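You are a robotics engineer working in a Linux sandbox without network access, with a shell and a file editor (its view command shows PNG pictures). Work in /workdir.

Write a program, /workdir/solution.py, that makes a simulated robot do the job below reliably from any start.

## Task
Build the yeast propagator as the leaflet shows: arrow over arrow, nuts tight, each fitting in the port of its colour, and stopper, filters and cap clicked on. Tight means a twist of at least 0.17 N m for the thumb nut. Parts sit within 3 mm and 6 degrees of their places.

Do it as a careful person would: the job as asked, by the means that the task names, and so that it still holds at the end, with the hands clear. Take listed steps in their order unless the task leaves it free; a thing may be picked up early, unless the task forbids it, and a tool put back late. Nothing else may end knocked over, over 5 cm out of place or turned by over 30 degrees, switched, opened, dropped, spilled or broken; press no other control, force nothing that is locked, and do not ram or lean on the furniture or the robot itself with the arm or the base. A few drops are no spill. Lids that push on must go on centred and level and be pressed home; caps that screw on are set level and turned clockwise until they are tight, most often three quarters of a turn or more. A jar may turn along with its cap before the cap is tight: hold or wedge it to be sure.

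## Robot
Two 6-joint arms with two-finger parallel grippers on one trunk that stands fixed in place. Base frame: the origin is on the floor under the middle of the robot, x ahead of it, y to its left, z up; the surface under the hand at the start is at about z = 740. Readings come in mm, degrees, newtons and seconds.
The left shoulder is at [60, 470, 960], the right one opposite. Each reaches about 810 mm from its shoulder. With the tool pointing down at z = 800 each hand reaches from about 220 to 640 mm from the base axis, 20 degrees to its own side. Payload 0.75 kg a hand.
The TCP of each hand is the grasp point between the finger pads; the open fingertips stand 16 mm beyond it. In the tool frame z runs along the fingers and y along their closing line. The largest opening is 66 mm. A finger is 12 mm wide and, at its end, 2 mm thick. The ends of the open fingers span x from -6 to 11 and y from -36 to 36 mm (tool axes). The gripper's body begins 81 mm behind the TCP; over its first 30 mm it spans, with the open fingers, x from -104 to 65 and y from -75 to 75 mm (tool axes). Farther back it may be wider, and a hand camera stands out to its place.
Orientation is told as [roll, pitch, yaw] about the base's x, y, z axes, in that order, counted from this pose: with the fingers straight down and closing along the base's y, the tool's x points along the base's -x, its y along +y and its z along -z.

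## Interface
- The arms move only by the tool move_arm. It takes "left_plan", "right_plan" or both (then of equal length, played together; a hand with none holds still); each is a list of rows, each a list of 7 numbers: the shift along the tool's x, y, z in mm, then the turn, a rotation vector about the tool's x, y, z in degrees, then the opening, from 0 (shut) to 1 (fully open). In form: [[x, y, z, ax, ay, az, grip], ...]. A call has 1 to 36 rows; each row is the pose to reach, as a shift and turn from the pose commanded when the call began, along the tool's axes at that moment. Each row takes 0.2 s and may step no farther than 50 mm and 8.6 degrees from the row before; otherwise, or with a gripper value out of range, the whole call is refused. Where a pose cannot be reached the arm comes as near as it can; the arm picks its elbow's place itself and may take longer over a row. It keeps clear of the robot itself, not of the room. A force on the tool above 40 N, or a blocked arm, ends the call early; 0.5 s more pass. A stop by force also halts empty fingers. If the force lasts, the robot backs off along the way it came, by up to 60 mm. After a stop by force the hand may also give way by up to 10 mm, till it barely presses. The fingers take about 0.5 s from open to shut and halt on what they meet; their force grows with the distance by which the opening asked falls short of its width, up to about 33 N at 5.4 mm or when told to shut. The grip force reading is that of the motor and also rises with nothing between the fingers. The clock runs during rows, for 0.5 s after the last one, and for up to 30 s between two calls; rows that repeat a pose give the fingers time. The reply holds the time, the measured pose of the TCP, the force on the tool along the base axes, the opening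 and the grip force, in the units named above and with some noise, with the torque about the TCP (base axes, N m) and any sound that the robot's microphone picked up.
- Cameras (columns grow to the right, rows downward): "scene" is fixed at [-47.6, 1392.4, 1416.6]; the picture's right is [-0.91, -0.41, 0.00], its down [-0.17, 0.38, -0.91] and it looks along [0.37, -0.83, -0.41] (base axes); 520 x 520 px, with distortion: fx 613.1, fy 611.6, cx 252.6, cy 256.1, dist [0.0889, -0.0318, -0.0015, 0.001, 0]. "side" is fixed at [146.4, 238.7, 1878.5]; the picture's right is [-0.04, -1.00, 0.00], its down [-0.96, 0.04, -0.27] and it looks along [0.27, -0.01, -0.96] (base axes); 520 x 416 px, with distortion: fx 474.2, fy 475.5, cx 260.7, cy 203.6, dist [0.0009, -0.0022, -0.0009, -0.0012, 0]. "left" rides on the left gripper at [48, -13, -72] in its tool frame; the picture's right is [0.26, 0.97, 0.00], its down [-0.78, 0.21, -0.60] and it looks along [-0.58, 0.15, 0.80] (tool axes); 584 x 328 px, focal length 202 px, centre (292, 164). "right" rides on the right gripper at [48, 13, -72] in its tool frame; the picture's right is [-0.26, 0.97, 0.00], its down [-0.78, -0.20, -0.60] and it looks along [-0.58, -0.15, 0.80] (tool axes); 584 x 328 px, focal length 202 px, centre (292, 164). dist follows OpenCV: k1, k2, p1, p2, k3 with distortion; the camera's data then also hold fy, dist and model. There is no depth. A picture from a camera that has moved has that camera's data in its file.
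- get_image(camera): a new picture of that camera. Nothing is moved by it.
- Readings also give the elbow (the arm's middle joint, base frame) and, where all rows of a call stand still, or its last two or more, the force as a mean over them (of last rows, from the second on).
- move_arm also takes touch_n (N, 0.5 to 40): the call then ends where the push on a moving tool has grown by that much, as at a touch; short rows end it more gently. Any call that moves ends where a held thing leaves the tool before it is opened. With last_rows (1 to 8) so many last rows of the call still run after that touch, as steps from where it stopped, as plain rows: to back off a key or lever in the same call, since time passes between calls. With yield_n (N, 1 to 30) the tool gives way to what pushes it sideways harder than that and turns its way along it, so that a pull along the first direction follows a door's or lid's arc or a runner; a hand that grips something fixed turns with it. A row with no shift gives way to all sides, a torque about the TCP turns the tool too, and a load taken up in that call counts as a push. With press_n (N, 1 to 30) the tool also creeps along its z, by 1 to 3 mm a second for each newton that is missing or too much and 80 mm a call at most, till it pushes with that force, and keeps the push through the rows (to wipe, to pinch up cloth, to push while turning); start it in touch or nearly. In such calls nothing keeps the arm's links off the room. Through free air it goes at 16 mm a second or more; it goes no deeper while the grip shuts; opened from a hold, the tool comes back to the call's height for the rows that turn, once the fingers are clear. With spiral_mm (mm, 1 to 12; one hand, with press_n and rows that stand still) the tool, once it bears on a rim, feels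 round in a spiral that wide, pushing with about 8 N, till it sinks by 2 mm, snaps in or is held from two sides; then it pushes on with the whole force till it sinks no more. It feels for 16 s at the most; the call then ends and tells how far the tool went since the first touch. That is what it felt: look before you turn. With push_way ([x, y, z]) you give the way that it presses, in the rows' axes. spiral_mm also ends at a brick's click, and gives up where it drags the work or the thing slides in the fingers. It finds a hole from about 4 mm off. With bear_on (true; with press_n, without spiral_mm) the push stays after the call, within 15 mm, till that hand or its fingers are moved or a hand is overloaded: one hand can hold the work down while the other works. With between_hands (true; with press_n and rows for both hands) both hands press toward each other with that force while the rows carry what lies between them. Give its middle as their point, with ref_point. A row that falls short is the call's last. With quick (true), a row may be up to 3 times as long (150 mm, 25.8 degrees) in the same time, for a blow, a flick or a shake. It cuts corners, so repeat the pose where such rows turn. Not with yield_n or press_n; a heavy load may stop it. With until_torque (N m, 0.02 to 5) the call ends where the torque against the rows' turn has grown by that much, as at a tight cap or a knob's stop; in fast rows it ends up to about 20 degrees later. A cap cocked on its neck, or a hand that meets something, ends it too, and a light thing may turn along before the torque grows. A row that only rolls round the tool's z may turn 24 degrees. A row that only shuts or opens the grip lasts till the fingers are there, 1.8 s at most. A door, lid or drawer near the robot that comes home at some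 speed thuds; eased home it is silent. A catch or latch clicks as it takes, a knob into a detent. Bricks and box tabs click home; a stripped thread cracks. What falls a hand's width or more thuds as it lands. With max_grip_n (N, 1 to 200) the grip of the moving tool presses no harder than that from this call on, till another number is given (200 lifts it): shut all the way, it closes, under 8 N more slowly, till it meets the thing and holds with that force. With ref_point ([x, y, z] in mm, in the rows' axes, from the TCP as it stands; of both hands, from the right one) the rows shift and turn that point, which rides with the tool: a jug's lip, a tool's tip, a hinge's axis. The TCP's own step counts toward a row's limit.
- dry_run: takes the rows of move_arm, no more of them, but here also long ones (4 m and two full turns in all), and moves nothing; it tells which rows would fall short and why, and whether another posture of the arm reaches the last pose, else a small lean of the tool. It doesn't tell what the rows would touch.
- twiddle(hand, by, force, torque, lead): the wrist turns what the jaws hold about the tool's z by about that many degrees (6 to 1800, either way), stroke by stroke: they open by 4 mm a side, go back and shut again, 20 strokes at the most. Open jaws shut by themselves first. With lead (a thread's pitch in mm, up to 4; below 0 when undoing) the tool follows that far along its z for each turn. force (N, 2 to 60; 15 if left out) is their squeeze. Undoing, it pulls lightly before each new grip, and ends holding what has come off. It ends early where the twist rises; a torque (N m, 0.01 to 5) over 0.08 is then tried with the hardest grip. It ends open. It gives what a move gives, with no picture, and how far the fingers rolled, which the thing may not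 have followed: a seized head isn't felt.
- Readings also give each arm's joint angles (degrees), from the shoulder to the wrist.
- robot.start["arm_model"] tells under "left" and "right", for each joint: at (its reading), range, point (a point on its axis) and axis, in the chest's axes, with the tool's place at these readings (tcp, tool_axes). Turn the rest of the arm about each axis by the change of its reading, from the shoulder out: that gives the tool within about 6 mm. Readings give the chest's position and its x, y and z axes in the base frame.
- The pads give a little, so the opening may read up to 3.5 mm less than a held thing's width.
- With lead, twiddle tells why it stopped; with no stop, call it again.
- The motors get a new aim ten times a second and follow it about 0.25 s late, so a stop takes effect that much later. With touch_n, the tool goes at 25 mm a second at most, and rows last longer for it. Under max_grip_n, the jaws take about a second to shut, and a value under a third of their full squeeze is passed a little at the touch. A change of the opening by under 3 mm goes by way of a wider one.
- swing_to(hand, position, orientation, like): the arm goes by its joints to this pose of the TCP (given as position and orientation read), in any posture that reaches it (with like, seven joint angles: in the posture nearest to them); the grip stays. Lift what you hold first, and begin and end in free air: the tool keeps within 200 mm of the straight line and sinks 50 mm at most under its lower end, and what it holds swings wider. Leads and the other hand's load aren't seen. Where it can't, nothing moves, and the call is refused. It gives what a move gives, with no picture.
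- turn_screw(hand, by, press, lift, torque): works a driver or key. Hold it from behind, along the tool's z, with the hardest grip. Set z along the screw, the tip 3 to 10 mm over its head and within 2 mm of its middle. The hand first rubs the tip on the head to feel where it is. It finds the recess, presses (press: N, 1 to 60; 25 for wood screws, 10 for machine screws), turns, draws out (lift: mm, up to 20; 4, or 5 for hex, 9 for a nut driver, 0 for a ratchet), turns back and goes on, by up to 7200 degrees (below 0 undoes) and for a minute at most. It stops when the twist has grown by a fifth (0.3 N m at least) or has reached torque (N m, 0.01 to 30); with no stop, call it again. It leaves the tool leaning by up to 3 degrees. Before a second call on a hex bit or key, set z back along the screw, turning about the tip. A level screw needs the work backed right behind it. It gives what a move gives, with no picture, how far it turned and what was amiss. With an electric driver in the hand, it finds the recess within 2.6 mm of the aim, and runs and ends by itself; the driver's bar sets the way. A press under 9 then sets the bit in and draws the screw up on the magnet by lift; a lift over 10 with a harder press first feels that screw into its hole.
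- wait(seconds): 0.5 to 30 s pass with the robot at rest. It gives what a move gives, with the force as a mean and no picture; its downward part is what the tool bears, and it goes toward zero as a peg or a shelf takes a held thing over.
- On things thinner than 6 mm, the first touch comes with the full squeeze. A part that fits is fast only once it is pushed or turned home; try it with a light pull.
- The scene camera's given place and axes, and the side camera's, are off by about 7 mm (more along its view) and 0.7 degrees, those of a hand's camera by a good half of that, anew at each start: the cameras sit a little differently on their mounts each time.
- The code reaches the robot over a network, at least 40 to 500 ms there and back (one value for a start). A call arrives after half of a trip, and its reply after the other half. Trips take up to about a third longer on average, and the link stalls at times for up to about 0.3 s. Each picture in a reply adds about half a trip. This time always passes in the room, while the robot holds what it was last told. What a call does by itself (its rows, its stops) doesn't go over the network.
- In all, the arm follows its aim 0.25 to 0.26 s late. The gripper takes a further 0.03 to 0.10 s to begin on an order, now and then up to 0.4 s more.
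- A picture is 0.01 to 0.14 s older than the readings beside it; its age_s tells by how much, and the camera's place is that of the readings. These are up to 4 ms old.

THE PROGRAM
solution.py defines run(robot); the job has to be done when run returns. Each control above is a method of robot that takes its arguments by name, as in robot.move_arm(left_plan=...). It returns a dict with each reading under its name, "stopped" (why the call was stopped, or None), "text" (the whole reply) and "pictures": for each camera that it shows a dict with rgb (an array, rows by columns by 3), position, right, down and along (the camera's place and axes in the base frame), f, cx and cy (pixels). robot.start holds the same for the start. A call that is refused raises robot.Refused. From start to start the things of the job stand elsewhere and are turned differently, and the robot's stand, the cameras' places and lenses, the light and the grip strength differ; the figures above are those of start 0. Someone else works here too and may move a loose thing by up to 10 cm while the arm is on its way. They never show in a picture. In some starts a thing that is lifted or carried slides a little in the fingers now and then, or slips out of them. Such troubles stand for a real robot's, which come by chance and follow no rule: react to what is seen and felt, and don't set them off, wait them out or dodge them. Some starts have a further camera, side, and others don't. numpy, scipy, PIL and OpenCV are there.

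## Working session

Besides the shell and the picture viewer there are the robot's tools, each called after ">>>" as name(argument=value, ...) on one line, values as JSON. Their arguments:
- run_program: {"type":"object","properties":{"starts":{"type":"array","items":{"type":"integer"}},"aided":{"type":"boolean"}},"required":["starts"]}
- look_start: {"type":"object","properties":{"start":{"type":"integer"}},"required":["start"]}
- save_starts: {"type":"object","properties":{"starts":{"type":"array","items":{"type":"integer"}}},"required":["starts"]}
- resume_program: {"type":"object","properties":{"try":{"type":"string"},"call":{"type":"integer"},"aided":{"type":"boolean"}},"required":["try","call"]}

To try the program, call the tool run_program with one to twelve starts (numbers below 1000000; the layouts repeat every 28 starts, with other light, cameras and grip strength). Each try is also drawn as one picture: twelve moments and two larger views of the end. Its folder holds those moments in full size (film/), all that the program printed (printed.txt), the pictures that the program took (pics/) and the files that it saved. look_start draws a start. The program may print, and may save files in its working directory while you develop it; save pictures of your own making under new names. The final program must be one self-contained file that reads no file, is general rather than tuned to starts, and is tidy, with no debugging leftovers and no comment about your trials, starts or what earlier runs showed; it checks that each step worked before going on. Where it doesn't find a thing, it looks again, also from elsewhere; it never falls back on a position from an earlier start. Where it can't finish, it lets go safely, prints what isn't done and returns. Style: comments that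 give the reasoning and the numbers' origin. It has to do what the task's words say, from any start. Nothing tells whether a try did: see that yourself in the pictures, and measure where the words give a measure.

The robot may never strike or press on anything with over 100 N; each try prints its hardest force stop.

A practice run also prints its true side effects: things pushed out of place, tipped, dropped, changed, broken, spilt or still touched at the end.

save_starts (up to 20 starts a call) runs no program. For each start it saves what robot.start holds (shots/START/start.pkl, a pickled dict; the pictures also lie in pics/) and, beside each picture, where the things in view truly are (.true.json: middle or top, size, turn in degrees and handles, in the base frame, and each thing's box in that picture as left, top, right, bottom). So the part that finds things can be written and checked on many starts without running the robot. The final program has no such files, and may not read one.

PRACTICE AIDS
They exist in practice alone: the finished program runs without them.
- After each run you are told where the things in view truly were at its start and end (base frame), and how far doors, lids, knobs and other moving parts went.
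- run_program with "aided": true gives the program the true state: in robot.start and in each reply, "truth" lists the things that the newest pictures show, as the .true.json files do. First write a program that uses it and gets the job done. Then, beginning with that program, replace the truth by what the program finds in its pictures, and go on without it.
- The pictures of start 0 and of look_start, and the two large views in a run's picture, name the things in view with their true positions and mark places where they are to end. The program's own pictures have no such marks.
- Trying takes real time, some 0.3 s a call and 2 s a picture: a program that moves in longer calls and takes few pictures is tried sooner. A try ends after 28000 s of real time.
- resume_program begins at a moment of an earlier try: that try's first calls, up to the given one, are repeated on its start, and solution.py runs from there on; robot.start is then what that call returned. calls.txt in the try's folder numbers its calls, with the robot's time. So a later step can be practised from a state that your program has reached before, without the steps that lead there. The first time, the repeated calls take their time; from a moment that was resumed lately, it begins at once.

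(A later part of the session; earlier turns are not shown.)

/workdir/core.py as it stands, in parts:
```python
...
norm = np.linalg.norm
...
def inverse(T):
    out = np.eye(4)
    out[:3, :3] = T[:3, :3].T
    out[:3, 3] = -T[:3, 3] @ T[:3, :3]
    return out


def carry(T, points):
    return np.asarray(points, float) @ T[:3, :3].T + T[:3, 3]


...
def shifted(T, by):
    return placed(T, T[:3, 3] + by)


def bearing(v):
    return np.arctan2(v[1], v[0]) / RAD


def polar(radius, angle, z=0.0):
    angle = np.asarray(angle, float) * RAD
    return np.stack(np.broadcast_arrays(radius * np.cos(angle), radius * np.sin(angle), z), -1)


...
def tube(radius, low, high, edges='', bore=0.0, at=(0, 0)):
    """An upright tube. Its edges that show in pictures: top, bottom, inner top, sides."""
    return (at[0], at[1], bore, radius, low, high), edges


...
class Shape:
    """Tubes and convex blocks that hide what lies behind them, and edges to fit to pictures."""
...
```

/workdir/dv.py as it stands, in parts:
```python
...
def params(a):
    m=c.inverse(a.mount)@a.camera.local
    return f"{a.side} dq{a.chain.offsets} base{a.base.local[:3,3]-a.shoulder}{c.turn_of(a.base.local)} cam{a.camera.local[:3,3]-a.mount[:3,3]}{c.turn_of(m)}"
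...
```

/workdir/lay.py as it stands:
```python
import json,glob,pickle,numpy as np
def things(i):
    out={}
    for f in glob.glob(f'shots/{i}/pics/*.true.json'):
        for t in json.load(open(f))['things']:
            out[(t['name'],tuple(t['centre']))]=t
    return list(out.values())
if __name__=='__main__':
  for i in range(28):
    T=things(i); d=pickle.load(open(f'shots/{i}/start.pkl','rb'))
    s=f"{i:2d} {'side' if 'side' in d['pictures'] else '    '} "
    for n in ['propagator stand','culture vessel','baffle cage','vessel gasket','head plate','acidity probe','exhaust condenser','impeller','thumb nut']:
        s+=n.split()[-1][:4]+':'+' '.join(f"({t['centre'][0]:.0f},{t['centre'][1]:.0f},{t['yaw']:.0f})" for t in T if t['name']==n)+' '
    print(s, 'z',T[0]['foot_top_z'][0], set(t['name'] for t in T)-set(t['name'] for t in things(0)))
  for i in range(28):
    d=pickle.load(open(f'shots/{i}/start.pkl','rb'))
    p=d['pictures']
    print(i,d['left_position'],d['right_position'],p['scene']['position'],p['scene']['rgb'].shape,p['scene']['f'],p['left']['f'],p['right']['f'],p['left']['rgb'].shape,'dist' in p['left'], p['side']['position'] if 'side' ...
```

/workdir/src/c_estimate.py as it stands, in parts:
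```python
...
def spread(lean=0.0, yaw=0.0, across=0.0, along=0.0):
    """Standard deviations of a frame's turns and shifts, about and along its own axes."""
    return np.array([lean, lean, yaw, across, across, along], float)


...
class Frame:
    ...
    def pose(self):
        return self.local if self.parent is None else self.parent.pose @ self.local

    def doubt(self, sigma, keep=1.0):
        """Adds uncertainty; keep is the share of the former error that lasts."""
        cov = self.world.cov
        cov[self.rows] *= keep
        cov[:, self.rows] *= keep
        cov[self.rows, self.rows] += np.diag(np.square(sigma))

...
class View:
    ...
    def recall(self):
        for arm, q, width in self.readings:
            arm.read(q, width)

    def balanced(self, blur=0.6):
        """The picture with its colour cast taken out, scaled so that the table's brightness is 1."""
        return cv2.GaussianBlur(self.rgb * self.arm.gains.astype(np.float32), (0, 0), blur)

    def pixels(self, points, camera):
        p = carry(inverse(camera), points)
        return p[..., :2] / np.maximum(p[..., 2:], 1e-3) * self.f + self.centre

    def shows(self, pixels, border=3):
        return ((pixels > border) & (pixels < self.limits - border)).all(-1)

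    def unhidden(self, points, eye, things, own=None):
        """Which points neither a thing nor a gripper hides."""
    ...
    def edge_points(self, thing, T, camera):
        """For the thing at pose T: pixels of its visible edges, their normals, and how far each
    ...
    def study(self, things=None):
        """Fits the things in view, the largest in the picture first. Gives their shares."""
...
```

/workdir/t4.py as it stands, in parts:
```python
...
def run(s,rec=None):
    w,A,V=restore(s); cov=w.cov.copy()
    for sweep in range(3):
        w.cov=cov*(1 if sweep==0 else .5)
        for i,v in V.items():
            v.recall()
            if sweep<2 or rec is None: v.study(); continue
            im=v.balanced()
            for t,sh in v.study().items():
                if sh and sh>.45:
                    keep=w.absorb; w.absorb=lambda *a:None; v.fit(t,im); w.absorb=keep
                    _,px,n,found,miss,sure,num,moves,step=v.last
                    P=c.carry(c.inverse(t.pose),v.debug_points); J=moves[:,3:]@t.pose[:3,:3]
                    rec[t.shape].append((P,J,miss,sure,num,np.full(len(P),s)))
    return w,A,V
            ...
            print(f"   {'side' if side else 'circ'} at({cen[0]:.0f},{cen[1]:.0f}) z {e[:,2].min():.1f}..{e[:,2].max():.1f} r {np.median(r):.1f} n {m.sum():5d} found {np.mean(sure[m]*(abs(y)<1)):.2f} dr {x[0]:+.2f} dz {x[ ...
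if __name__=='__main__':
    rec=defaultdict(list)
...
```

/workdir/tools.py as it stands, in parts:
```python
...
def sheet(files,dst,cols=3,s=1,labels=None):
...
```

```bash
cd /workdir && sed -i 's/keep=w.absorb; w.absorb=lambda \*a:None; v.fit(t,im); w.absorb=keep/keep=w.absorb; w.absorb=lambda *a:None; ok=v.fit(t,im); w.absorb=keep\n                    if ok is None: continue/' t4.py && time python t4.py 0
```

```text
left dq[ 0.47  0.29 -0.78 -1.89 -0.57 -4.16] base[-0.87  2.96 -1.36][-0.28  0.08  0.  ] cam[ 1.65  0.91 -3.48][0.42 0.19 0.05]
right dq[-2.33  0.06 -0.75  6.63 -1.09  1.87] base[-4.18 -6.11  4.78][ 0.15  0.45 -0.01] cam[-2.93  0.47  5.17][ 0.03 -0.31 -0.02]
STAND
   circ at(-0,0) z 0.0..0.0 r 100.0 n  1233 found 0.86 dr -0.24 dz +0.55 (0.13,0.33) rms 0.31
   circ at(-0,-0) z 34.0..34.0 r 72.0 n   841 found 0.79 dr -0.16 dz -0.69 (0.17,0.34) rms 0.32
   circ at(-0,0) z 44.0..44.0 r 66.0 n  1908 found 0.67 dr +0.39 dz -2.16 (0.06,0.12) rms 0.33
   side at(83,0) z 35.0..138.5 r 5.0 n   496 found 0.11 dr -0.55 dz +0.00 (0.22,1.83) rms 0.35
   side at(83,0) z 35.0..138.5 r 5.0 n   500 found 0.94 dr -0.23 dz -0.01 (0.10,1.83) rms 0.30
   side at(-48,68) z 35.0..138.5 r 5.0 n   340 found 0.41 dr +0.66 dz -0.00 (0.19,1.83) rms 0.31
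   side at(-48,68) z 35.0..138.5 r 5.0 n   301 found 0.72 dr -0.20 dz -0.00 (0.11,1.83) rms 0.23
   side at(-48,-68) z 35.0..138.5 r 5.0 n   347 found 0.19 dr -0.28 dz -0.00 (0.20,1.83) rms 0.40
   side at(-48,-68) z 35.0..138.5 r 5.0 n   349 found 0.30 dr +0.26 dz -0.00 (0.16,1.83) rms 0.28
   side at(83,0) z 140.5..160.0 r 2.9 n    93 found 0.20 dr -0.05 dz +0.00 (0.32,1.83) rms 0.32
   side at(83,0) z 140.5..160.0 r 2.9 n    93 found 0.27 dr +0.62 dz +0.00 (0.28,1.83) rms 0.40
   side at(-48,68) z 140.5..160.0 r 2.9 n    52 found 0.57 dr -0.33 dz +0.00 (0.32,1.83) rms 0.23
   side at(-48,68) z 140.5..160.0 r 2.9 n    56 found 0.47 dr -0.53 dz -0.00 (0.30,1.83) rms 0.24
   side at(-48,-68) z 140.5..160.0 r 2.9 n    62 found 0.87 dr +0.62 dz -0.00 (0.18,1.83) rms 0.22
   side at(-48,-68) z 140.5..160.0 r 2.9 n    67 found 0.22 dr -0.25 dz +0.00 (0.37,1.83) rms 0.37
VESSEL
   circ at(-0,0) z 0.0..0.0 r 65.0 n  1469 found 0.61 dr -0.38 dz +1.17 (0.08,0.18) rms 0.28
   side at(0,0) z 1.0..98.5 r 65.0 n   246 found 0.79 dr +0.12 dz +0.00 (0.13,1.83) rms 0.25
   side at(0,0) z 1.0..98.5 r 65.0 n   213 found 0.72 dr -0.02 dz -0.00 (0.11,1.83) rms 0.18
   circ at(0,-0) z 105.0..105.0 r 69.0 n  1332 found 0.62 dr +0.02 dz +0.30 (0.05,0.10) rms 0.28
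   circ at(0,0) z 105.0..105.0 r 62.0 n  1243 found 0.71 dr +0.18 dz -0.63 (0.05,0.12) rms 0.28
CAGE
   circ at(0,-0) z 4.0..4.0 r 60.0 n  2456 found 0.86 dr +0.04 dz -0.09 (0.03,0.06) rms 0.15
   circ at(0,0) z 4.0..4.0 r 52.0 n  2186 found 0.87 dr +0.09 dz +0.03 (0.03,0.07) rms 0.19
   side at(0,0) z 13.0..74.5 r 4.0 n   503 found 0.92 dr -0.06 dz +0.00 (0.06,1.83) rms 0.16
   side at(0,0) z 13.0..74.5 r 4.0 n   520 found 0.88 dr -0.09 dz -0.00 (0.06,1.83) rms 0.20
PLATE
   circ at(0,0) z 6.2..6.2 r 96.0 n  2531 found 0.95 dr -0.00 dz +0.01 (0.03,0.06) rms 0.13
   circ at(0,0) z 0.0..0.0 r 96.0 n   820 found 0.86 dr -0.05 dz -0.14 (0.13,0.22) rms 0.23
   circ at(0,0) z 28.0..28.0 r 14.0 n   432 found 0.93 dr -0.01 dz +0.14 (0.06,0.13) rms 0.15
   circ at(-0,0) z 28.0..28.0 r 8.2 n   252 found 0.85 dr +0.10 dz -1.32 (0.09,0.21) rms 0.21
   side at(0,0) z 7.2..26.7 r 14.0 n   112 found 0.72 dr -0.02 dz -0.00 (0.17,1.83) rms 0.33
   side at(0,0) z 7.2..26.7 r 14.0 n    99 found 0.67 dr -0.09 dz +0.00 (0.17,1.83) rms 0.29
   circ at(37,22) z 14.0..14.0 r 11.4 n   354 found 0.89 dr +0.10 dz -0.11 (0.08,0.15) rms 0.17
   circ at(37,22) z 6.2..6.2 r 11.4 n   162 found 0.99 dr -0.15 dz +0.13 (0.16,0.36) rms 0.16
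   circ at(0,43) z 14.0..14.0 r 11.4 n   295 found 0.97 dr -0.06 dz -0.08 (0.08,0.16) rms 0.17
   circ at(0,43) z 6.2..6.2 r 11.4 n   165 found 0.88 dr +0.12 dz -0.14 (0.16,0.37) rms 0.22
   circ at(-37,22) z 14.0..14.0 r 11.4 n   310 found 0.94 dr +0.02 dz +0.14 (0.07,0.18) rms 0.18
   circ at(-37,22) z 6.2..6.2 r 11.4 n   173 found 1.00 dr -0.00 dz +0.27 (0.10,0.31) rms 0.14
   circ at(-37,-22) z 14.0..14.0 r 11.4 n   381 found 0.99 dr +0.00 dz -0.03 (0.06,0.16) rms 0.16
   circ at(-37,-22) z 6.2..6.2 r 11.4 n   194 found 0.96 dr +0.01 dz +0.19 (0.10,0.31) rms 0.18
   circ at(0,-43) z 14.0..14.0 r 11.4 n   380 found 0.93 dr +0.11 dz +0.06 (0.06,0.15) rms 0.17
   circ at(0,-43) z 6.2..6.2 r 11.4 n   201 found 0.99 dr +0.07 dz +0.30 (0.11,0.29) rms 0.15
   circ at(37,-22) z 14.0..14.0 r 11.4 n   348 found 0.93 dr +0.12 dz -0.05 (0.08,0.16) rms 0.16
   circ at(37,-22) z 6.2..6.2 r 11.4 n   173 found 1.00 dr -0.03 dz +0.31 (0.14,0.37) rms 0.13
   circ at(83,0) z 6.2..6.2 r 3.5 n   111 found 0.99 dr -0.11 dz +0.20 (0.18,0.27) rms 0.15
   circ at(-48,68) z 6.2..6.2 r 3.5 n    84 found 0.97 dr -0.03 dz -0.05 (0.14,0.32) rms 0.17
   circ at(-48,-68) z 6.2..6.2 r 3.5 n   104 found 0.99 dr -0.02 dz +0.00 (0.14,0.26) rms 0.17
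GASKET
   circ at(0,-0) z 12.0..12.0 r 69.0 n  1258 found 0.99 dr +0.10 dz -0.09 (0.04,0.08) rms 0.09
   circ at(0,-0) z 0.0..0.0 r 69.0 n   334 found 0.45 dr -0.25 dz -0.76 (0.21,0.41) rms 0.37
   circ at(-0,-0) z 12.0..12.0 r 57.0 n  1141 found 0.98 dr -0.06 dz +0.03 (0.03,0.08) rms 0.10
PROBE
   side at(0,0) z 1.0..94.0 r 6.0 n  1623 found 0.85 dr -0.08 dz +0.02 (0.04,1.83) rms 0.17
   side at(0,0) z 1.0..94.0 r 6.0 n  1427 found 0.83 dr -0.10 dz +0.01 (0.04,1.83) rms 0.21
   circ at(-0,-0) z 125.0..125.0 r 9.0 n   955 found 0.69 dr -0.14 dz -0.33 (0.09,0.06) rms 0.30
   circ at(-0,-0) z 95.0..95.0 r 9.0 n   259 found 0.33 dr -0.48 dz +1.45 (0.16,0.12) rms 0.26
   side at(0,0) z 96.0..123.8 r 9.0 n   718 found 0.98 dr -0.13 dz -0.03 (0.04,1.83) rms 0.16
   side at(0,0) z 96.0..123.8 r 9.0 n   632 found 0.81 dr -0.29 dz +0.00 (0.05,1.83) rms 0.24
   circ at(0,0) z 135.0..135.0 r 5.0 n   589 found 0.72 dr -0.04 dz +0.45 (0.11,0.08) rms 0.30
   side at(0,0) z 126.0..133.5 r 5.0 n   217 found 0.87 dr -0.11 dz -0.01 (0.08,1.83) rms 0.18
   side at(0,0) z 126.0..133.5 r 5.0 n   200 found 0.68 dr -0.24 dz -0.00 (0.10,1.83) rms 0.24
AIR_FILTER
   circ at(-0,-0) z 23.0..23.0 r 15.0 n   409 found 0.68 dr +0.13 dz +0.30 (0.13,0.16) rms 0.33
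   circ at(-0,-0) z 14.0..14.0 r 15.0 n   224 found 0.41 dr -0.20 dz +0.91 (0.25,0.51) rms 0.38
   side at(0,0) z 15.0..21.8 r 15.0 n    38 found 0.64 dr +0.07 dz +0.00 (0.39,1.83) rms 0.39
   side at(0,0) z 15.0..21.8 r 14.9 n    35 found 0.63 dr -0.17 dz +0.00 (0.30,1.83) rms 0.35
   circ at(-0,0) z 31.0..31.0 r 3.5 n   106 found 0.44 dr -0.20 dz +1.10 (0.29,0.43) rms 0.35
   side at(0,0) z 24.0..30.0 r 3.5 n    38 found 0.74 dr +0.38 dz +0.00 (0.30,1.83) rms 0.34
   side at(0,0) z 24.0..30.0 r 3.5 n    38 found 0.30 dr -1.12 dz +0.00 (0.30,1.83) rms 0.29
EXHAUST_FILTER
   circ at(0,0) z 20.0..20.0 r 20.0 n   231 found 0.79 dr -0.43 dz -0.05 (0.18,0.29) rms 0.33
   circ at(0,0) z 11.0..11.0 r 19.9 n   118 found 0.34 dr -1.03 dz -0.04 (0.49,0.87) rms 0.44
   side at(0,0) z 12.0..18.8 r 19.9 n    17 found 0.35 dr -0.83 dz +0.00 (0.64,1.83) rms 0.37
   side at(0,0) z 12.0..18.8 r 20.1 n    19 found 0.84 dr +0.08 dz +0.00 (0.45,1.83) rms 0.23
   circ at(-0,0) z 29.0..29.0 r 3.5 n    44 found 0.77 dr +0.06 dz +0.14 (0.41,0.61) rms 0.35
   side at(0,0) z 21.0..27.8 r 3.4 n    17 found 0.63 dr -0.12 dz +0.00 (0.59,1.83) rms 0.37
   side at(0,0) z 21.0..27.8 r 3.6 n    17 found 0.97 dr +0.26 dz +0.00 (0.52,1.83) rms 0.35
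NUT
   circ at(0,0) z 24.0..24.0 r 12.5 n  1360 found 0.85 dr +0.07 dz -0.10 (0.03,0.05) rms 0.23
   circ at(0,0) z 7.0..7.0 r 12.5 n   705 found 0.54 dr -0.44 dz +1.46 (0.07,0.16) rms 0.28
   side at(0,0) z 8.0..23.0 r 12.5 n   283 found 0.94 dr +0.11 dz -0.00 (0.06,1.83) rms 0.25
   side at(0,0) z 8.0..23.0 r 12.5 n   307 found 0.95 dr -0.00 dz -0.00 (0.06,1.83) rms 0.25
PIPE
   side at(0,0) z 1.0..74.5 r 3.0 n  1002 found 0.84 dr -0.11 dz -0.00 (0.04,1.83) rms 0.19
   side at(0,0) z 1.0..74.5 r 3.0 n   988 found 0.84 dr -0.10 dz +0.01 (0.04,1.83) rms 0.17
   side at(0,0) z 84.0..96.8 r 6.0 n     4 found 0.00 dr -1.20 dz +0.00 (0.56,1.83) rms 0.13
   side at(0,0) z 84.0..96.8 r 6.0 n     4 found 0.25 dr -1.07 dz -0.00 (0.54,1.83) rms 0.13
   circ at(-0,-0) z 120.0..120.0 r 9.0 n   607 found 0.79 dr +0.01 dz +0.09 (0.08,0.07) rms 0.25
   circ at(-0,-0) z 98.0..98.0 r 9.0 n   188 found 0.49 dr -0.73 dz +0.64 (0.19,0.19) rms 0.29
   side at(0,0) z 99.0..118.5 r 9.0 n   298 found 0.73 dr -0.21 dz -0.01 (0.08,1.83) rms 0.25
   side at(0,0) z 99.0..118.5 r 9.0 n   298 found 0.81 dr -0.20 dz -0.01 (0.07,1.83) rms 0.19
   circ at(-0,-0) z 131.0..131.0 r 4.0 n   301 found 0.74 dr -0.21 dz -0.18 (0.15,0.10) rms 0.28
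   side at(0,0) z 121.0..130.0 r 4.0 n   143 found 0.86 dr -0.10 dz -0.01 (0.10,1.83) rms 0.22
   side at(0,0) z 121.0..130.0 r 4.0 n   148 found 0.78 dr -0.08 dz -0.01 (0.11,1.83) rms 0.25
CONDENSER
   side at(0,0) z 1.0..20.5 r 8.0 n     9 found 0.95 dr +0.03 dz +0.00 (0.50,1.83) rms 0.24
   side at(0,0) z 1.0..20.5 r 8.0 n     7 found 0.28 dr -0.30 dz +0.00 (0.93,1.83) rms 0.28
   side at(0,0) z 23.0..65.0 r 13.0 n   136 found 0.63 dr +0.50 dz +0.00 (0.19,1.83) rms 0.29
   side at(0,0) z 23.0..65.0 r 13.0 n   141 found 0.92 dr +0.26 dz -0.00 (0.10,1.83) rms 0.19
   circ at(0,0) z 72.0..72.0 r 13.0 n   205 found 0.68 dr +0.02 dz +0.56 (0.15,0.15) rms 0.30
   circ at(0,0) z 66.0..66.0 r 13.0 n   135 found 0.46 dr +0.33 dz +0.31 (0.25,0.25) rms 0.29
   circ at(-0,-0) z 83.0..83.0 r 4.0 n    72 found 0.60 dr +0.04 dz +0.09 (0.33,0.24) rms 0.28
   side at(0,0) z 73.0..82.0 r 4.0 n    33 found 0.89 dr +0.17 dz -0.00 (0.20,1.83) rms 0.22
   side at(0,0) z 73.0..82.0 r 4.0 n    33 found 0.72 dr -0.07 dz -0.00 (0.24,1.83) rms 0.20
STOPPER
   side at(0,0) z 1.0..10.8 r 6.0 n    16 found 0.92 dr -0.12 dz +0.00 (0.31,1.83) rms 0.23
   side at(0,0) z 1.0..10.8 r 6.0 n    16 found 0.62 dr -0.55 dz -0.00 (0.40,1.83) rms 0.37
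   circ at(-0,-0) z 26.0..26.0 r 9.0 n   218 found 0.73 dr -0.21 dz -0.02 (0.11,0.14) rms 0.26
   circ at(-0,-0) z 12.0..12.0 r 9.0 n   126 found 0.79 dr -0.27 dz -0.73 (0.18,0.34) rms 0.27
   side at(0,0) z 13.0..25.0 r 9.0 n    55 found 0.98 dr -0.04 dz +0.00 (0.12,1.83) rms 0.14
   side at(0,0) z 13.0..25.0 r 9.0 n    54 found 0.48 dr -0.76 dz +0.00 (0.14,1.83) rms 0.27
IMPELLER
   circ at(-0,-0) z 28.0..28.0 r 9.0 n   595 found 0.95 dr +0.10 dz +0.24 (0.04,0.09) rms 0.20
   circ at(0,-0) z 28.0..28.0 r 4.5 n   318 found 0.92 dr -0.23 dz +0.54 (0.06,0.13) rms 0.21
CAP
   circ at(-0,0) z 18.0..18.0 r 8.3 n   263 found 0.82 dr -0.06 dz +0.74 (0.10,0.19) rms 0.31
   circ at(-0,0) z 0.0..0.0 r 8.3 n   155 found 0.78 dr -0.50 dz +0.18 (0.18,0.39) rms 0.25
   side at(0,0) z 1.0..16.8 r 8.3 n    85 found 0.75 dr -0.04 dz +0.00 (0.14,1.83) rms 0.25
   side at(0,0) z 1.0..16.8 r 8.3 n    91 found 0.89 dr +0.01 dz -0.00 (0.14,1.83) rms 0.30
real	0m13.831s
user	0m17.098s
sys	0m0.116s
```

```bash
cd /workdir && cat >> dv.py <<'EOF'
def crop(v,t,size=400,things=None,pad=1.15,gain=130,dots=True,rad=None):
    v.recall(); cam=v.arm.camera.pose
    P=v.pixels(c.carry(t.pose,t.shape.skin),cam); P=P.clip(0,v.limits)
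    cen=(P.min(0)+P.max(0))/2; r=rad or max((P.max(0)-P.min(0)).max()/2*pad,12); s=size/2/r
    M=np.array([[s,0,size/2-cen[0]*s],[0,s,size/2-cen[1]*s]])
    im=(v.balanced(0.2)[...,::-1]*gain).clip(0,255).astype(np.uint8); im=cv2.warpAffine(im,M,(size,size),flags=cv2.INTER_CUBIC)
    for k in (things or [t]) if dots else []:
        if len(k.shape.edges):
            u=v.edge_points(k,k.pose,cam)[0]
            for p in u: cv2.circle(im,tuple(np.round((M@[*p,1])*16).astype(int)),16,(0,0,255) if k is t else (255,255,0),-1,cv2.LINE_AA,4)
    return im
def closest(V,t,n,arm=None):
    out=[]
    for i,v in V.items():
        if arm and v.arm.side!=arm: continue
        v.recall(); cam=v.arm.camera.pose; P=c.carry(t.pose,t.shape.skin)
        ok=v.shows(v.pixels(P,cam))&(c.carry(c.inverse(cam),P)[:,2]>10)
        if ok.any(): ok[ok]=v.unhidden(P[ok],cam[:3,3],[k for k in v.world.things if k is not t and k is not t.parent])
        out.append((ok.mean()**2/np.linalg.norm(t.middle-cam[:3,3]),i))
    return [i for _,i in sorted(out,reverse=True)[:n]]
EOF
cat > t5.py <<'EOF'
from t4 import *
w,A,V=run(0)
def show(names,f,n=4,size=470):
    ims=[];lab=[]
    for nm in names:
        t=[k for k in w.things if k.name==nm][0]
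        for i in closest(V,t,n):
            V[i].recall(); V[i].study(); ims.append(crop(V[i],t,size)); lab.append(f'{nm} {i}')
    sheet(ims,f,n,1,lab)
show(['stand','vessel','cage'],'v/a.png')
show(['imp','nut','exf','airf','cap','stopper'],'v/b.png',6,310)
EOF
python t5.py
```

```text
(no output)
```

View /workdir/v/a.png

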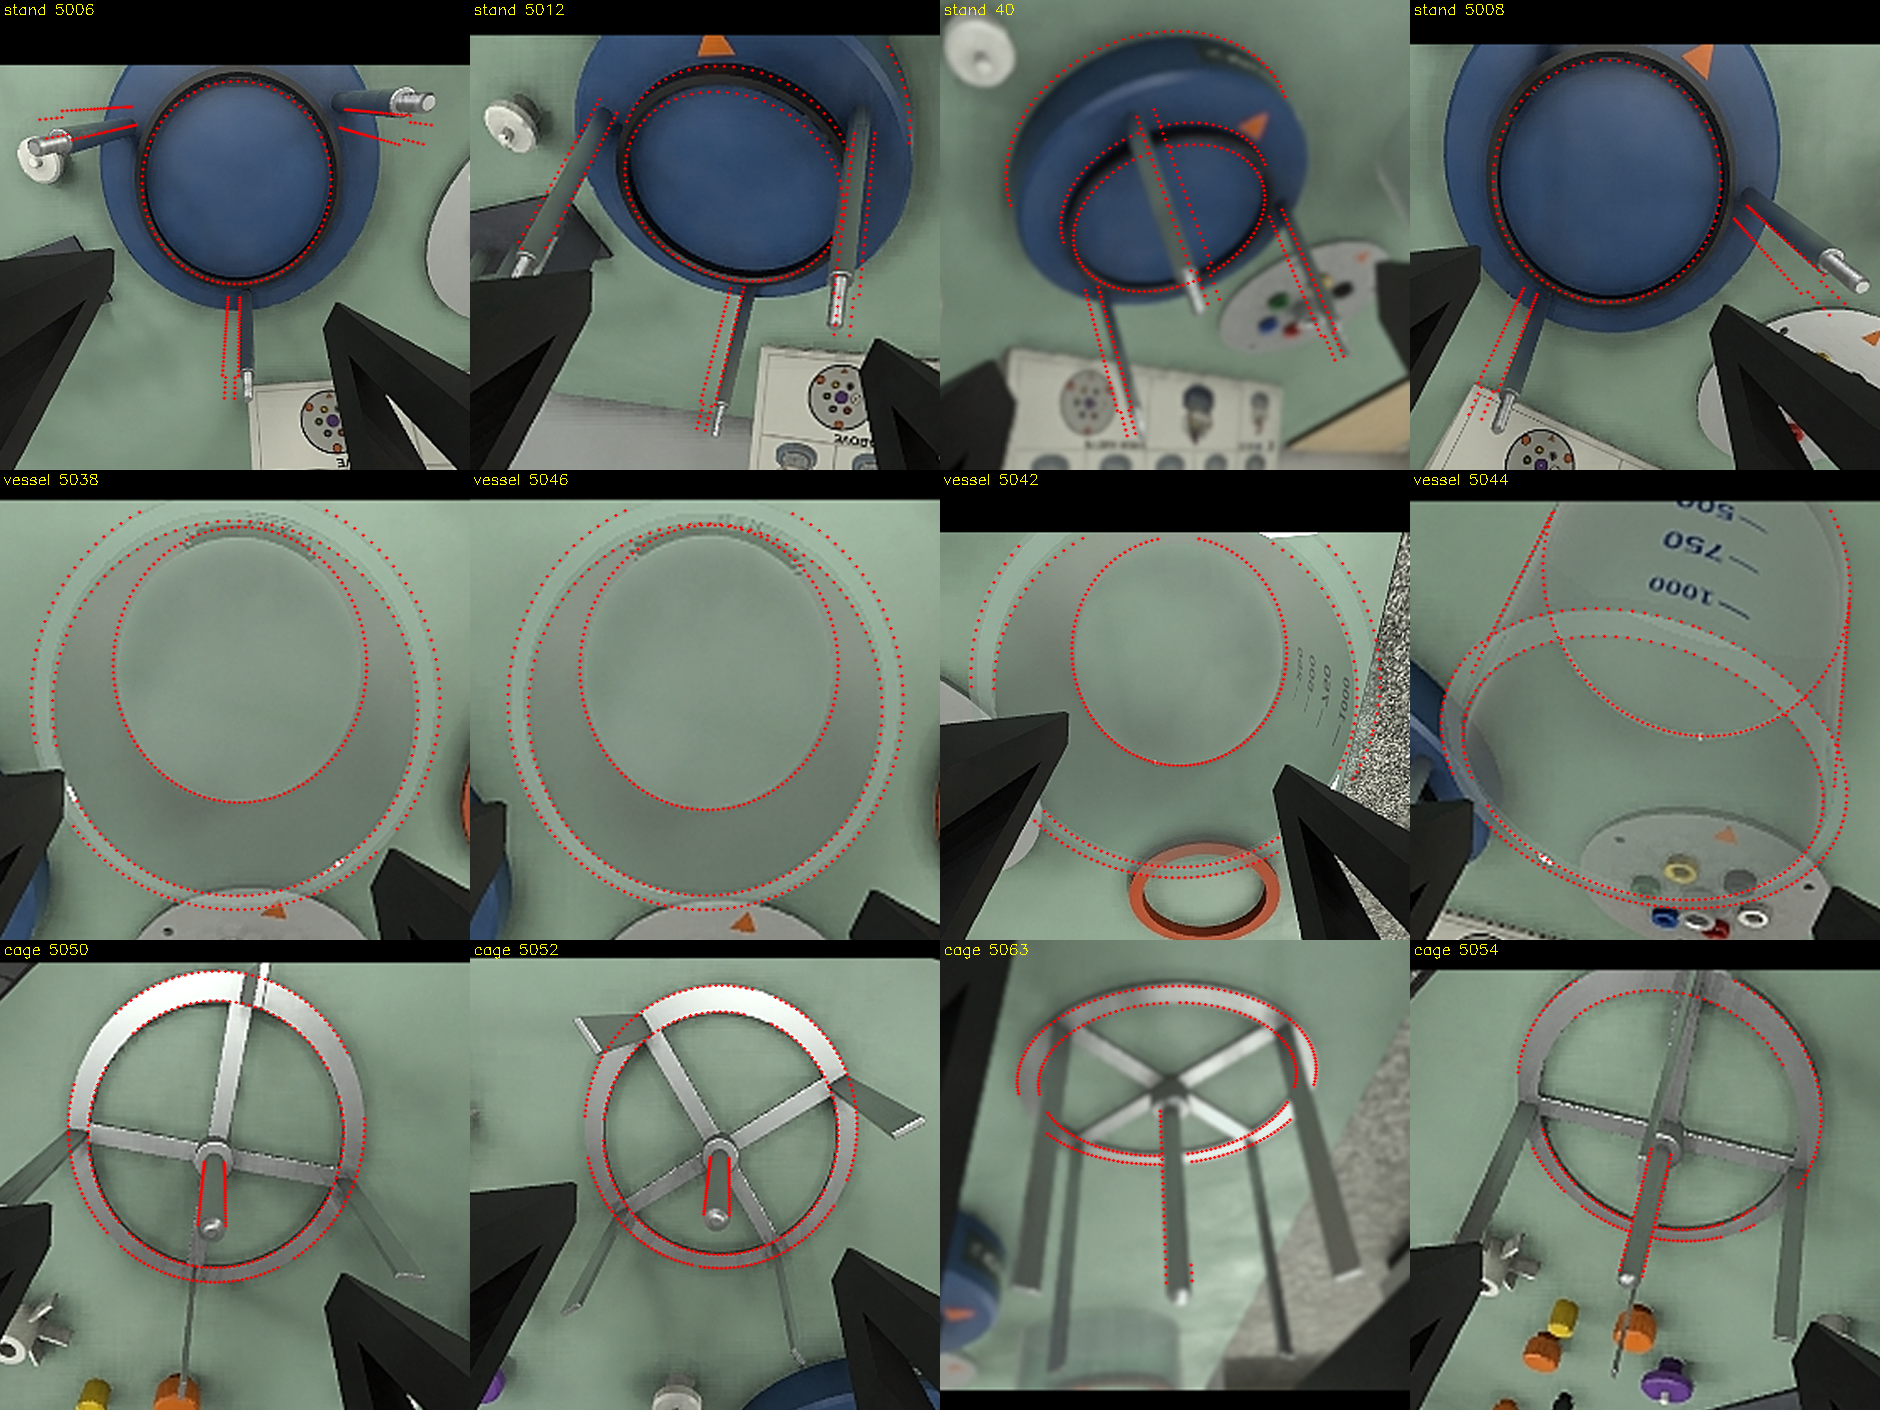

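View /workdir/v/b.png

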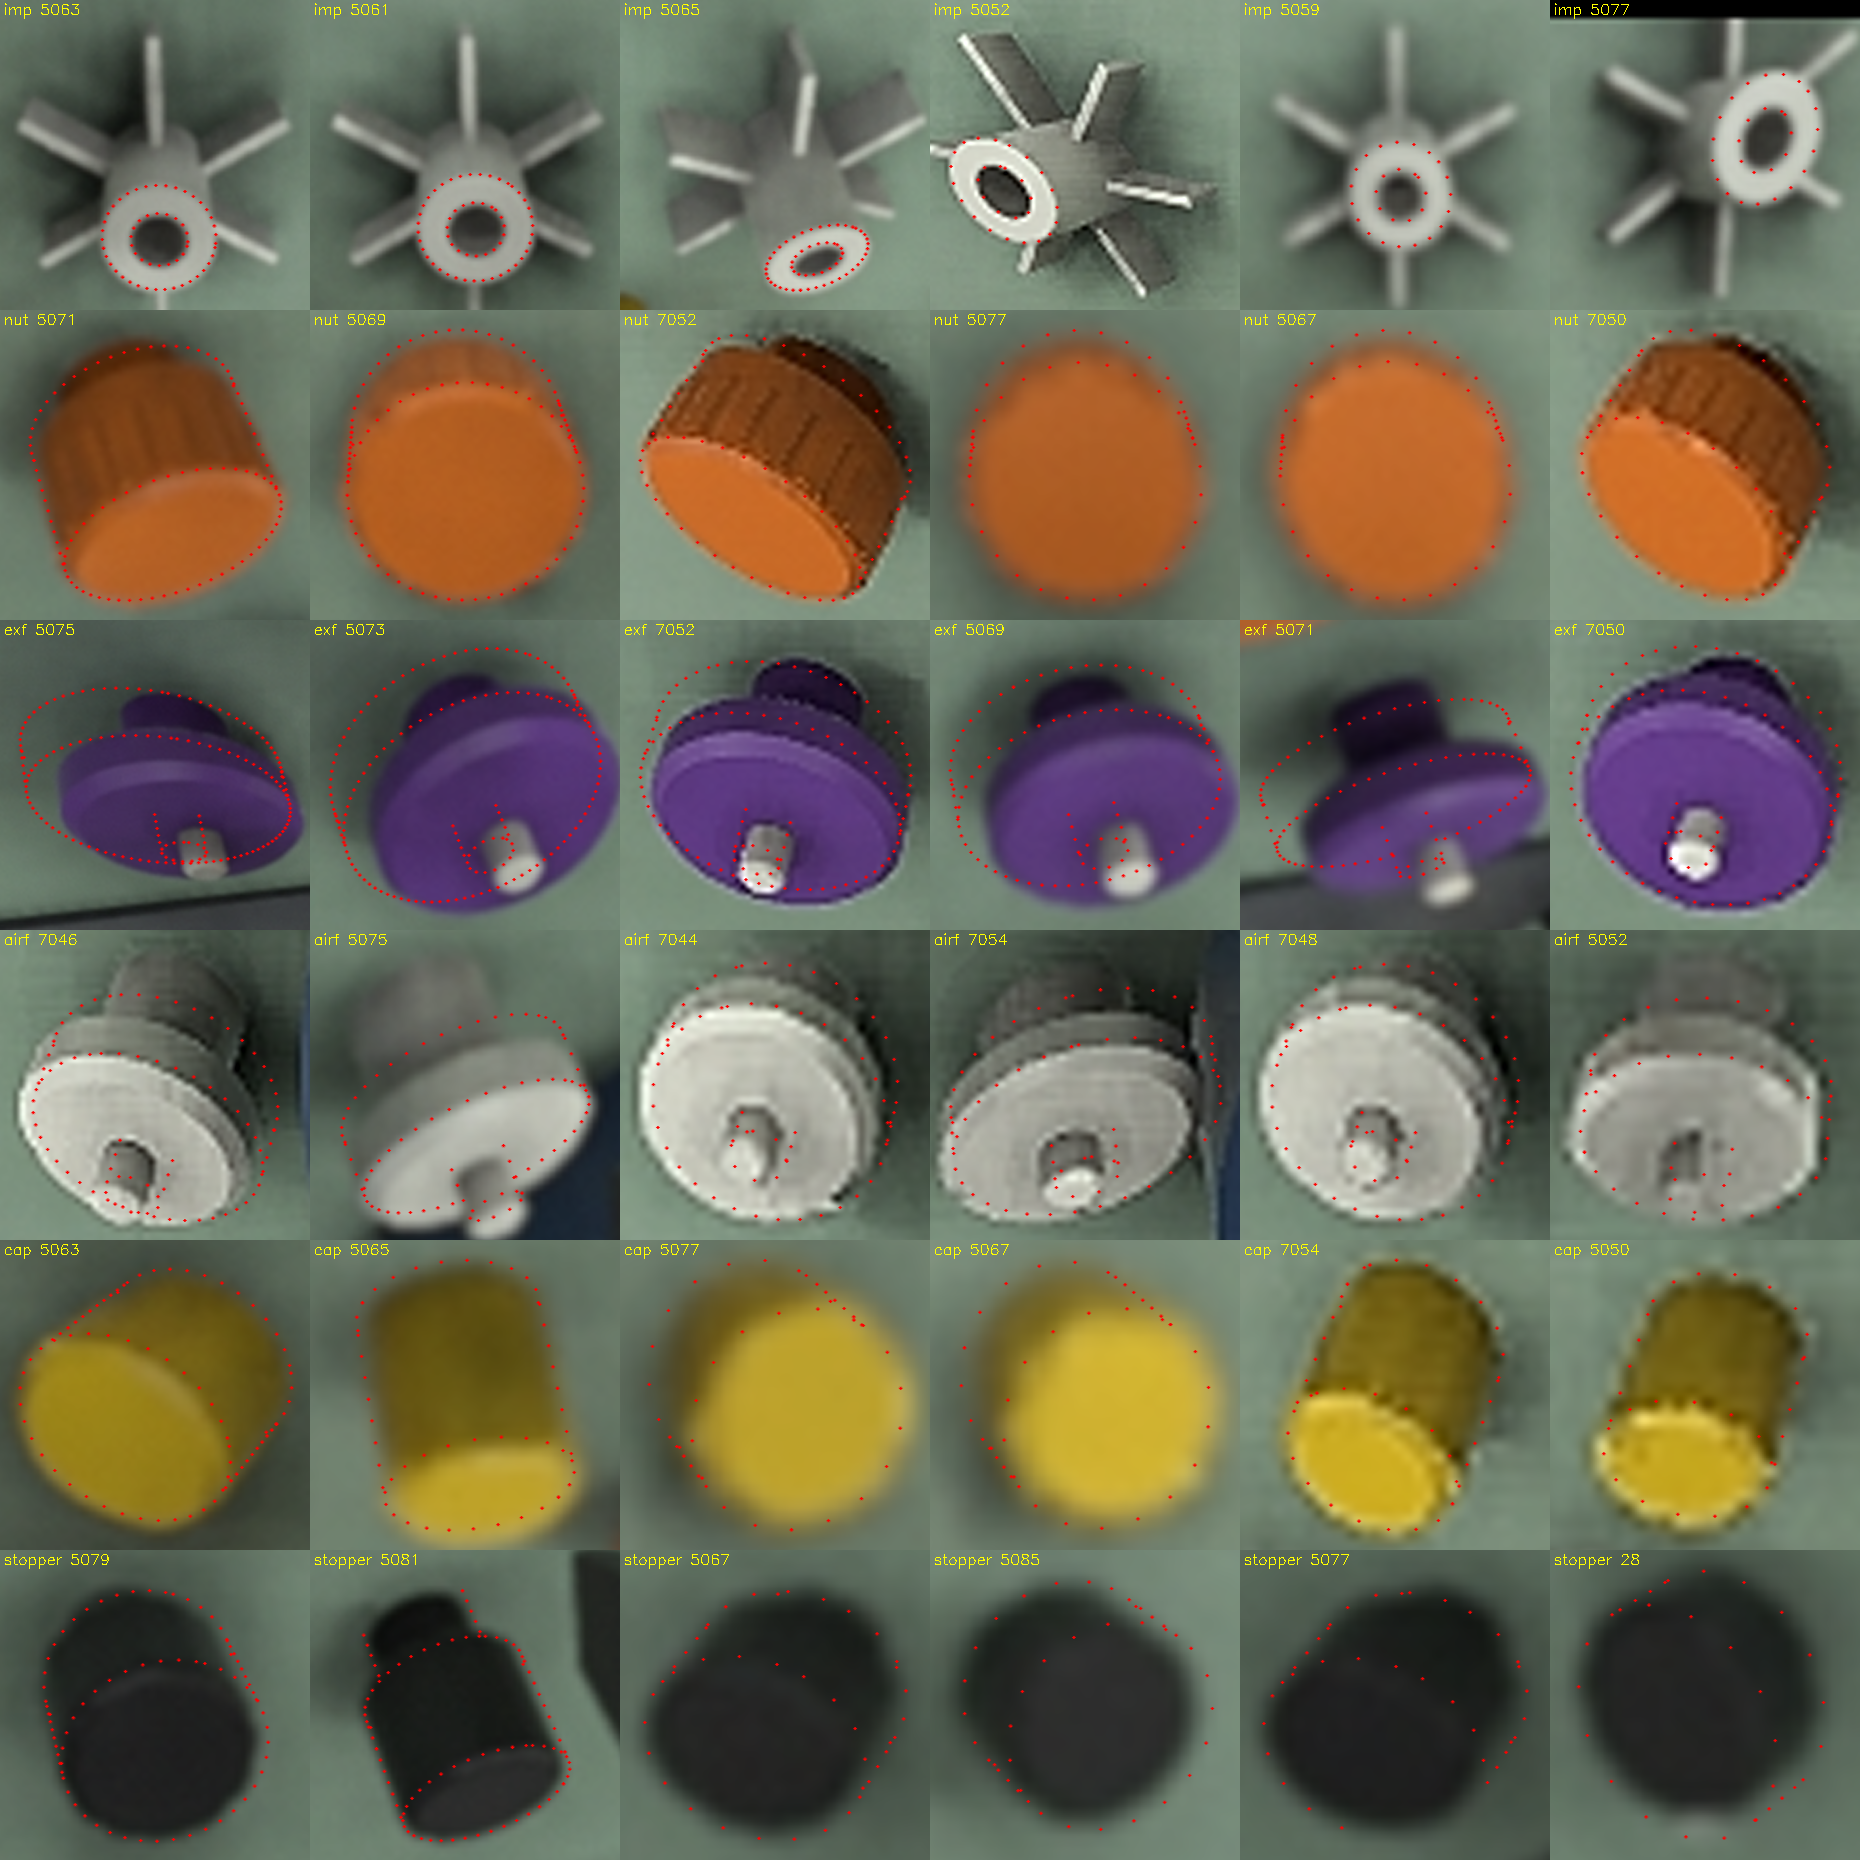

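```bash
cd /workdir && cat > t6.py <<'EOF'
from t4 import *
from scipy.ndimage import maximum_filter
import t4
old=t4.restore
def rs(s):
    w,A,V=old(s)
    st=w.things[0]; st.local=c.pose(st.local[:3,3],(0,0,0)); st.doubt(c.spread(0,1,4,0),0)
    for t in w.things:
        if t.name in('exf','airf'): t.shape=c.Shape([c.tube(9,0,14),c.tube(14,14,22)])
    return w,A,V
t4.restore=rs
w,A,V=run(0)
for a in A.values(): print(params(a))
def grads(v):
    im=v.balanced(.5); gx=cv2.Scharr(im,cv2.CV_32F,1,0)/32; gy=cv2.Scharr(im,cv2.CV_32F,0,1)/32
    return gx,gy,im.mean(-1)
def heat(t,views,rs_,zs,off=(0,0),na=48):
    H=0;S=0;N=1e-3;NS=1e-3
    T=c.shifted(t.pose,(*off,0))
    a=np.linspace(0,360,na,endpoint=False)
    R,Zz,Aa=np.meshgrid(rs_,zs,a,indexing='ij')
    for v,cam,(gx,gy,li) in views:
        def st(P,Tn):
            P=c.carry(T,P); u=v.pixels(P,cam); d=v.pixels(P+.1*Tn@T[:3,:3].T,cam)-u; d/=np.linalg.norm(d,axis=-1,keepdims=True)+1e-12
            uu=u.reshape(len(rs_),-1,2).astype(np.float32); d=d.reshape(uu.shape)
            g=cv2.remap(gx,uu,None,cv2.INTER_LINEAR)*d[...,1:]-cv2.remap(gy,uu,None,cv2.INTER_LINEAR)*d[...,:1]
            m=g.mean(-1,keepdims=True); s=np.sqrt(m[...,0]**2+3*((g-m)**2).sum(-1))/(cv2.remap(li,uu,None,cv2.INTER_LINEAR)+.3)
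            return np.sqrt(s).reshape(P.shape[:-1]),v.shows(u)
        s,ok=st(c.polar(R,Aa,Zz),c.polar(1,Aa+90)); H=H+(s*ok).sum(-1); N=N+ok.sum(-1)
        e=c.carry(c.inverse(T),cam[:3,3]); an=c.bearing(e)+np.array([1,-1])*np.degrees(np.arccos(np.clip(R[...,:1]/np.hypot(*e[:2]),-1,1)))
        s,ok=st(c.polar(R[...,:1],an,Zz[...,:1]),c.Z); S=S+(s*ok).sum(-1); NS=NS+ok.sum(-1)
    return H/N,S/NS
def measure(nm,r0,r1,z0,z1,n=8,cen=False,step=.25,arm=None,k=0):
    t=[k for k in w.things if k.name==nm][k]; views=[]
    for i in closest(V,t,n,arm):
        v=V[i]; v.recall(); v.study(); views.append((v,v.arm.camera.pose,grads(v)))
    off=np.zeros(2)
    if cen:
        for sp in (1.5,.6,.25):
            c_=[(np.sum(heat(t,views,np.arange(r0,r1,.6),np.arange(z0,z1,1.),off+o,24)[0]**6),off+o) for o in np.mgrid[-2:3,-2:3].reshape(2,-1).T*sp]
            off=max(c_,key=lambda x:x[0])[1]
    rs_=np.arange(r0,r1,step); zs=np.arange(z0,z1,step); H,S=heat(t,views,rs_,zs,off)
    pk=np.argwhere((H==maximum_filter(H,7))); pk=sorted(pk,key=lambda p:-H[tuple(p)])[:7]
    print(nm,off,[f'r{rs_[i]:.2f} z{zs[j]:.2f} {H[i,j]:.2f}' for i,j in pk])
    ims=[]
    for M in (H,S):
        im=cv2.applyColorMap(((M-M.min())/(M.max()-M.min())*255).astype(np.uint8).T[::-1],cv2.COLORMAP_INFERNO); s=min(300/im.shape[1],460/im.shape[0]); im=cv2.resize(im,None,fx=s,fy=s,interpolation=cv2.INTER_CUBIC)
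        for r in range(int(np.ceil(r0/5))*5,int(r1),5): x=int((r-r0+step/2)/step*s); cv2.line(im,(x,im.shape[0]-8),(x,im.shape[0]),(255,255,255)); cv2.putText(im,str(r),(x-6,im.shape[0]-10),0,.4,(0,255,0))
        for z in range(int(np.ceil(z0/5))*5,int(z1),5): y=int(im.shape[0]-(z-z0+step/2)/step*s); cv2.line(im,(0,y),(8,y),(255,255,255)); cv2.putText(im,str(z),(10,y+4),0,.4,(0,255,0))
        ims.append(im)
    return ims
if __name__=='__main__':
    ims=[];lab=[]
    for a in [('exf',1,23,-3,40,7,True),('airf',1,20,-3,40,7,True,.25,'left'),('nut',2,17,-3,29,7,True),('cap',2,13,-3,24,7,True),('stopper',2,13,-3,32,6,True),('imp',2,16,-3,34,7,False),('stand',60,78,28,50,10),('stand',90,105,-4,40,14),('vessel',56,73,-4,12,7),('vessel',56,73,92,110,7),('gasket',52,73,-4,17,7),('cage',1,12,0,20,7)]:
        ims+=measure(*a); lab+=[a[0],'side']
    sheet(ims,'v/a.png',6,1,lab)
EOF
time python t6.py
```

```text
left dq[ 0.42  0.41 -0.81 -1.91 -0.55 -4.37] base[-1.34  3.54 -0.42][-0.31 -0.05  0.  ] cam[ 1.23  0.92 -2.82][0.51 0.13 0.2 ]
right dq[-2.18  0.12 -0.84  6.61 -1.02  2.1 ] base[-3.96 -6.22  3.85][ 0.1   0.39 -0.01] cam[-2.97 -0.16  4.24][ 0.07 -0.17 -0.08]
exf [ 1.75 -2.4 ] ['r3.75 z33.25 0.43', 'r19.00 z24.00 0.40', 'r1.00 z35.75 0.37', 'r1.00 z24.25 0.33', 'r3.75 z26.75 0.33', 'r17.00 z26.25 0.32', 'r8.75 z1.50 0.32']
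airf [4.1  1.25] ['r15.25 z24.00 0.41', 'r3.25 z26.25 0.40', 'r13.50 z26.25 0.33', 'r1.00 z30.25 0.32', 'r2.75 z32.75 0.31', 'r15.25 z18.00 0.29', 'r16.75 z20.50 0.29']
nut [0. 0.] ['r12.75 z24.00 0.52', 'r12.75 z9.75 0.37', 'r3.50 z-3.00 0.24', 'r2.75 z14.25 0.14', 'r3.75 z15.75 0.14', 'r2.00 z16.50 0.14', 'r2.50 z25.75 0.07']
cap [-0.6   0.25] ['r8.25 z19.25 0.52', 'r8.50 z3.25 0.37']
stopper [ 0.25 -0.6 ] ['r8.50 z25.75 0.37', 'r5.75 z3.25 0.30', 'r8.50 z11.00 0.29', 'r3.25 z-2.25 0.27', 'r2.00 z12.75 0.13', 'r2.00 z8.25 0.13', 'r2.25 z21.75 0.10']
imp [0. 0.] ['r4.00 z28.50 0.55', 'r9.25 z28.75 0.39', 'r9.75 z14.50 0.26', 'r7.00 z21.75 0.25', 'r9.75 z20.75 0.24', 'r9.25 z0.25 0.24', 'r3.25 z13.00 0.23']
stand [0. 0.] ['r65.25 z38.25 0.45', 'r69.75 z32.25 0.42', 'r69.25 z31.00 0.42', 'r65.75 z42.50 0.40', 'r72.00 z45.25 0.37', 'r73.75 z40.75 0.37', 'r72.75 z37.00 0.35']
stand [0. 0.] ['r100.00 z31.75 0.38', 'r97.50 z-0.75 0.27', 'r99.75 z4.75 0.27', 'r90.00 z13.00 0.26', 'r92.50 z8.50 0.25', 'r90.00 z-4.00 0.25', 'r97.00 z15.00 0.23']
vessel [0. 0.] ['r61.50 z7.00 0.20']
vessel [0. 0.] ['r62.00 z104.25 0.23', 'r64.75 z99.00 0.20', 'r69.25 z106.00 0.20', 'r68.50 z102.50 0.17', 'r72.50 z100.25 0.15', 'r72.50 z97.25 0.15', 'r70.75 z95.50 0.14']
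gasket [0. 0.] ['r56.75 z11.75 0.61', 'r69.25 z11.25 0.58', 'r57.50 z0.25 0.55']
cage [0. 0.] ['r3.75 z12.75 0.31', 'r7.75 z11.25 0.31', 'r3.25 z8.75 0.31', 'r1.25 z1.50 0.29', 'r5.50 z0.00 0.28', 'r2.25 z5.75 0.28', 'r2.00 z3.00 0.28']
real	0m43.884s
user	0m48.085s
sys	0m1.013s
```

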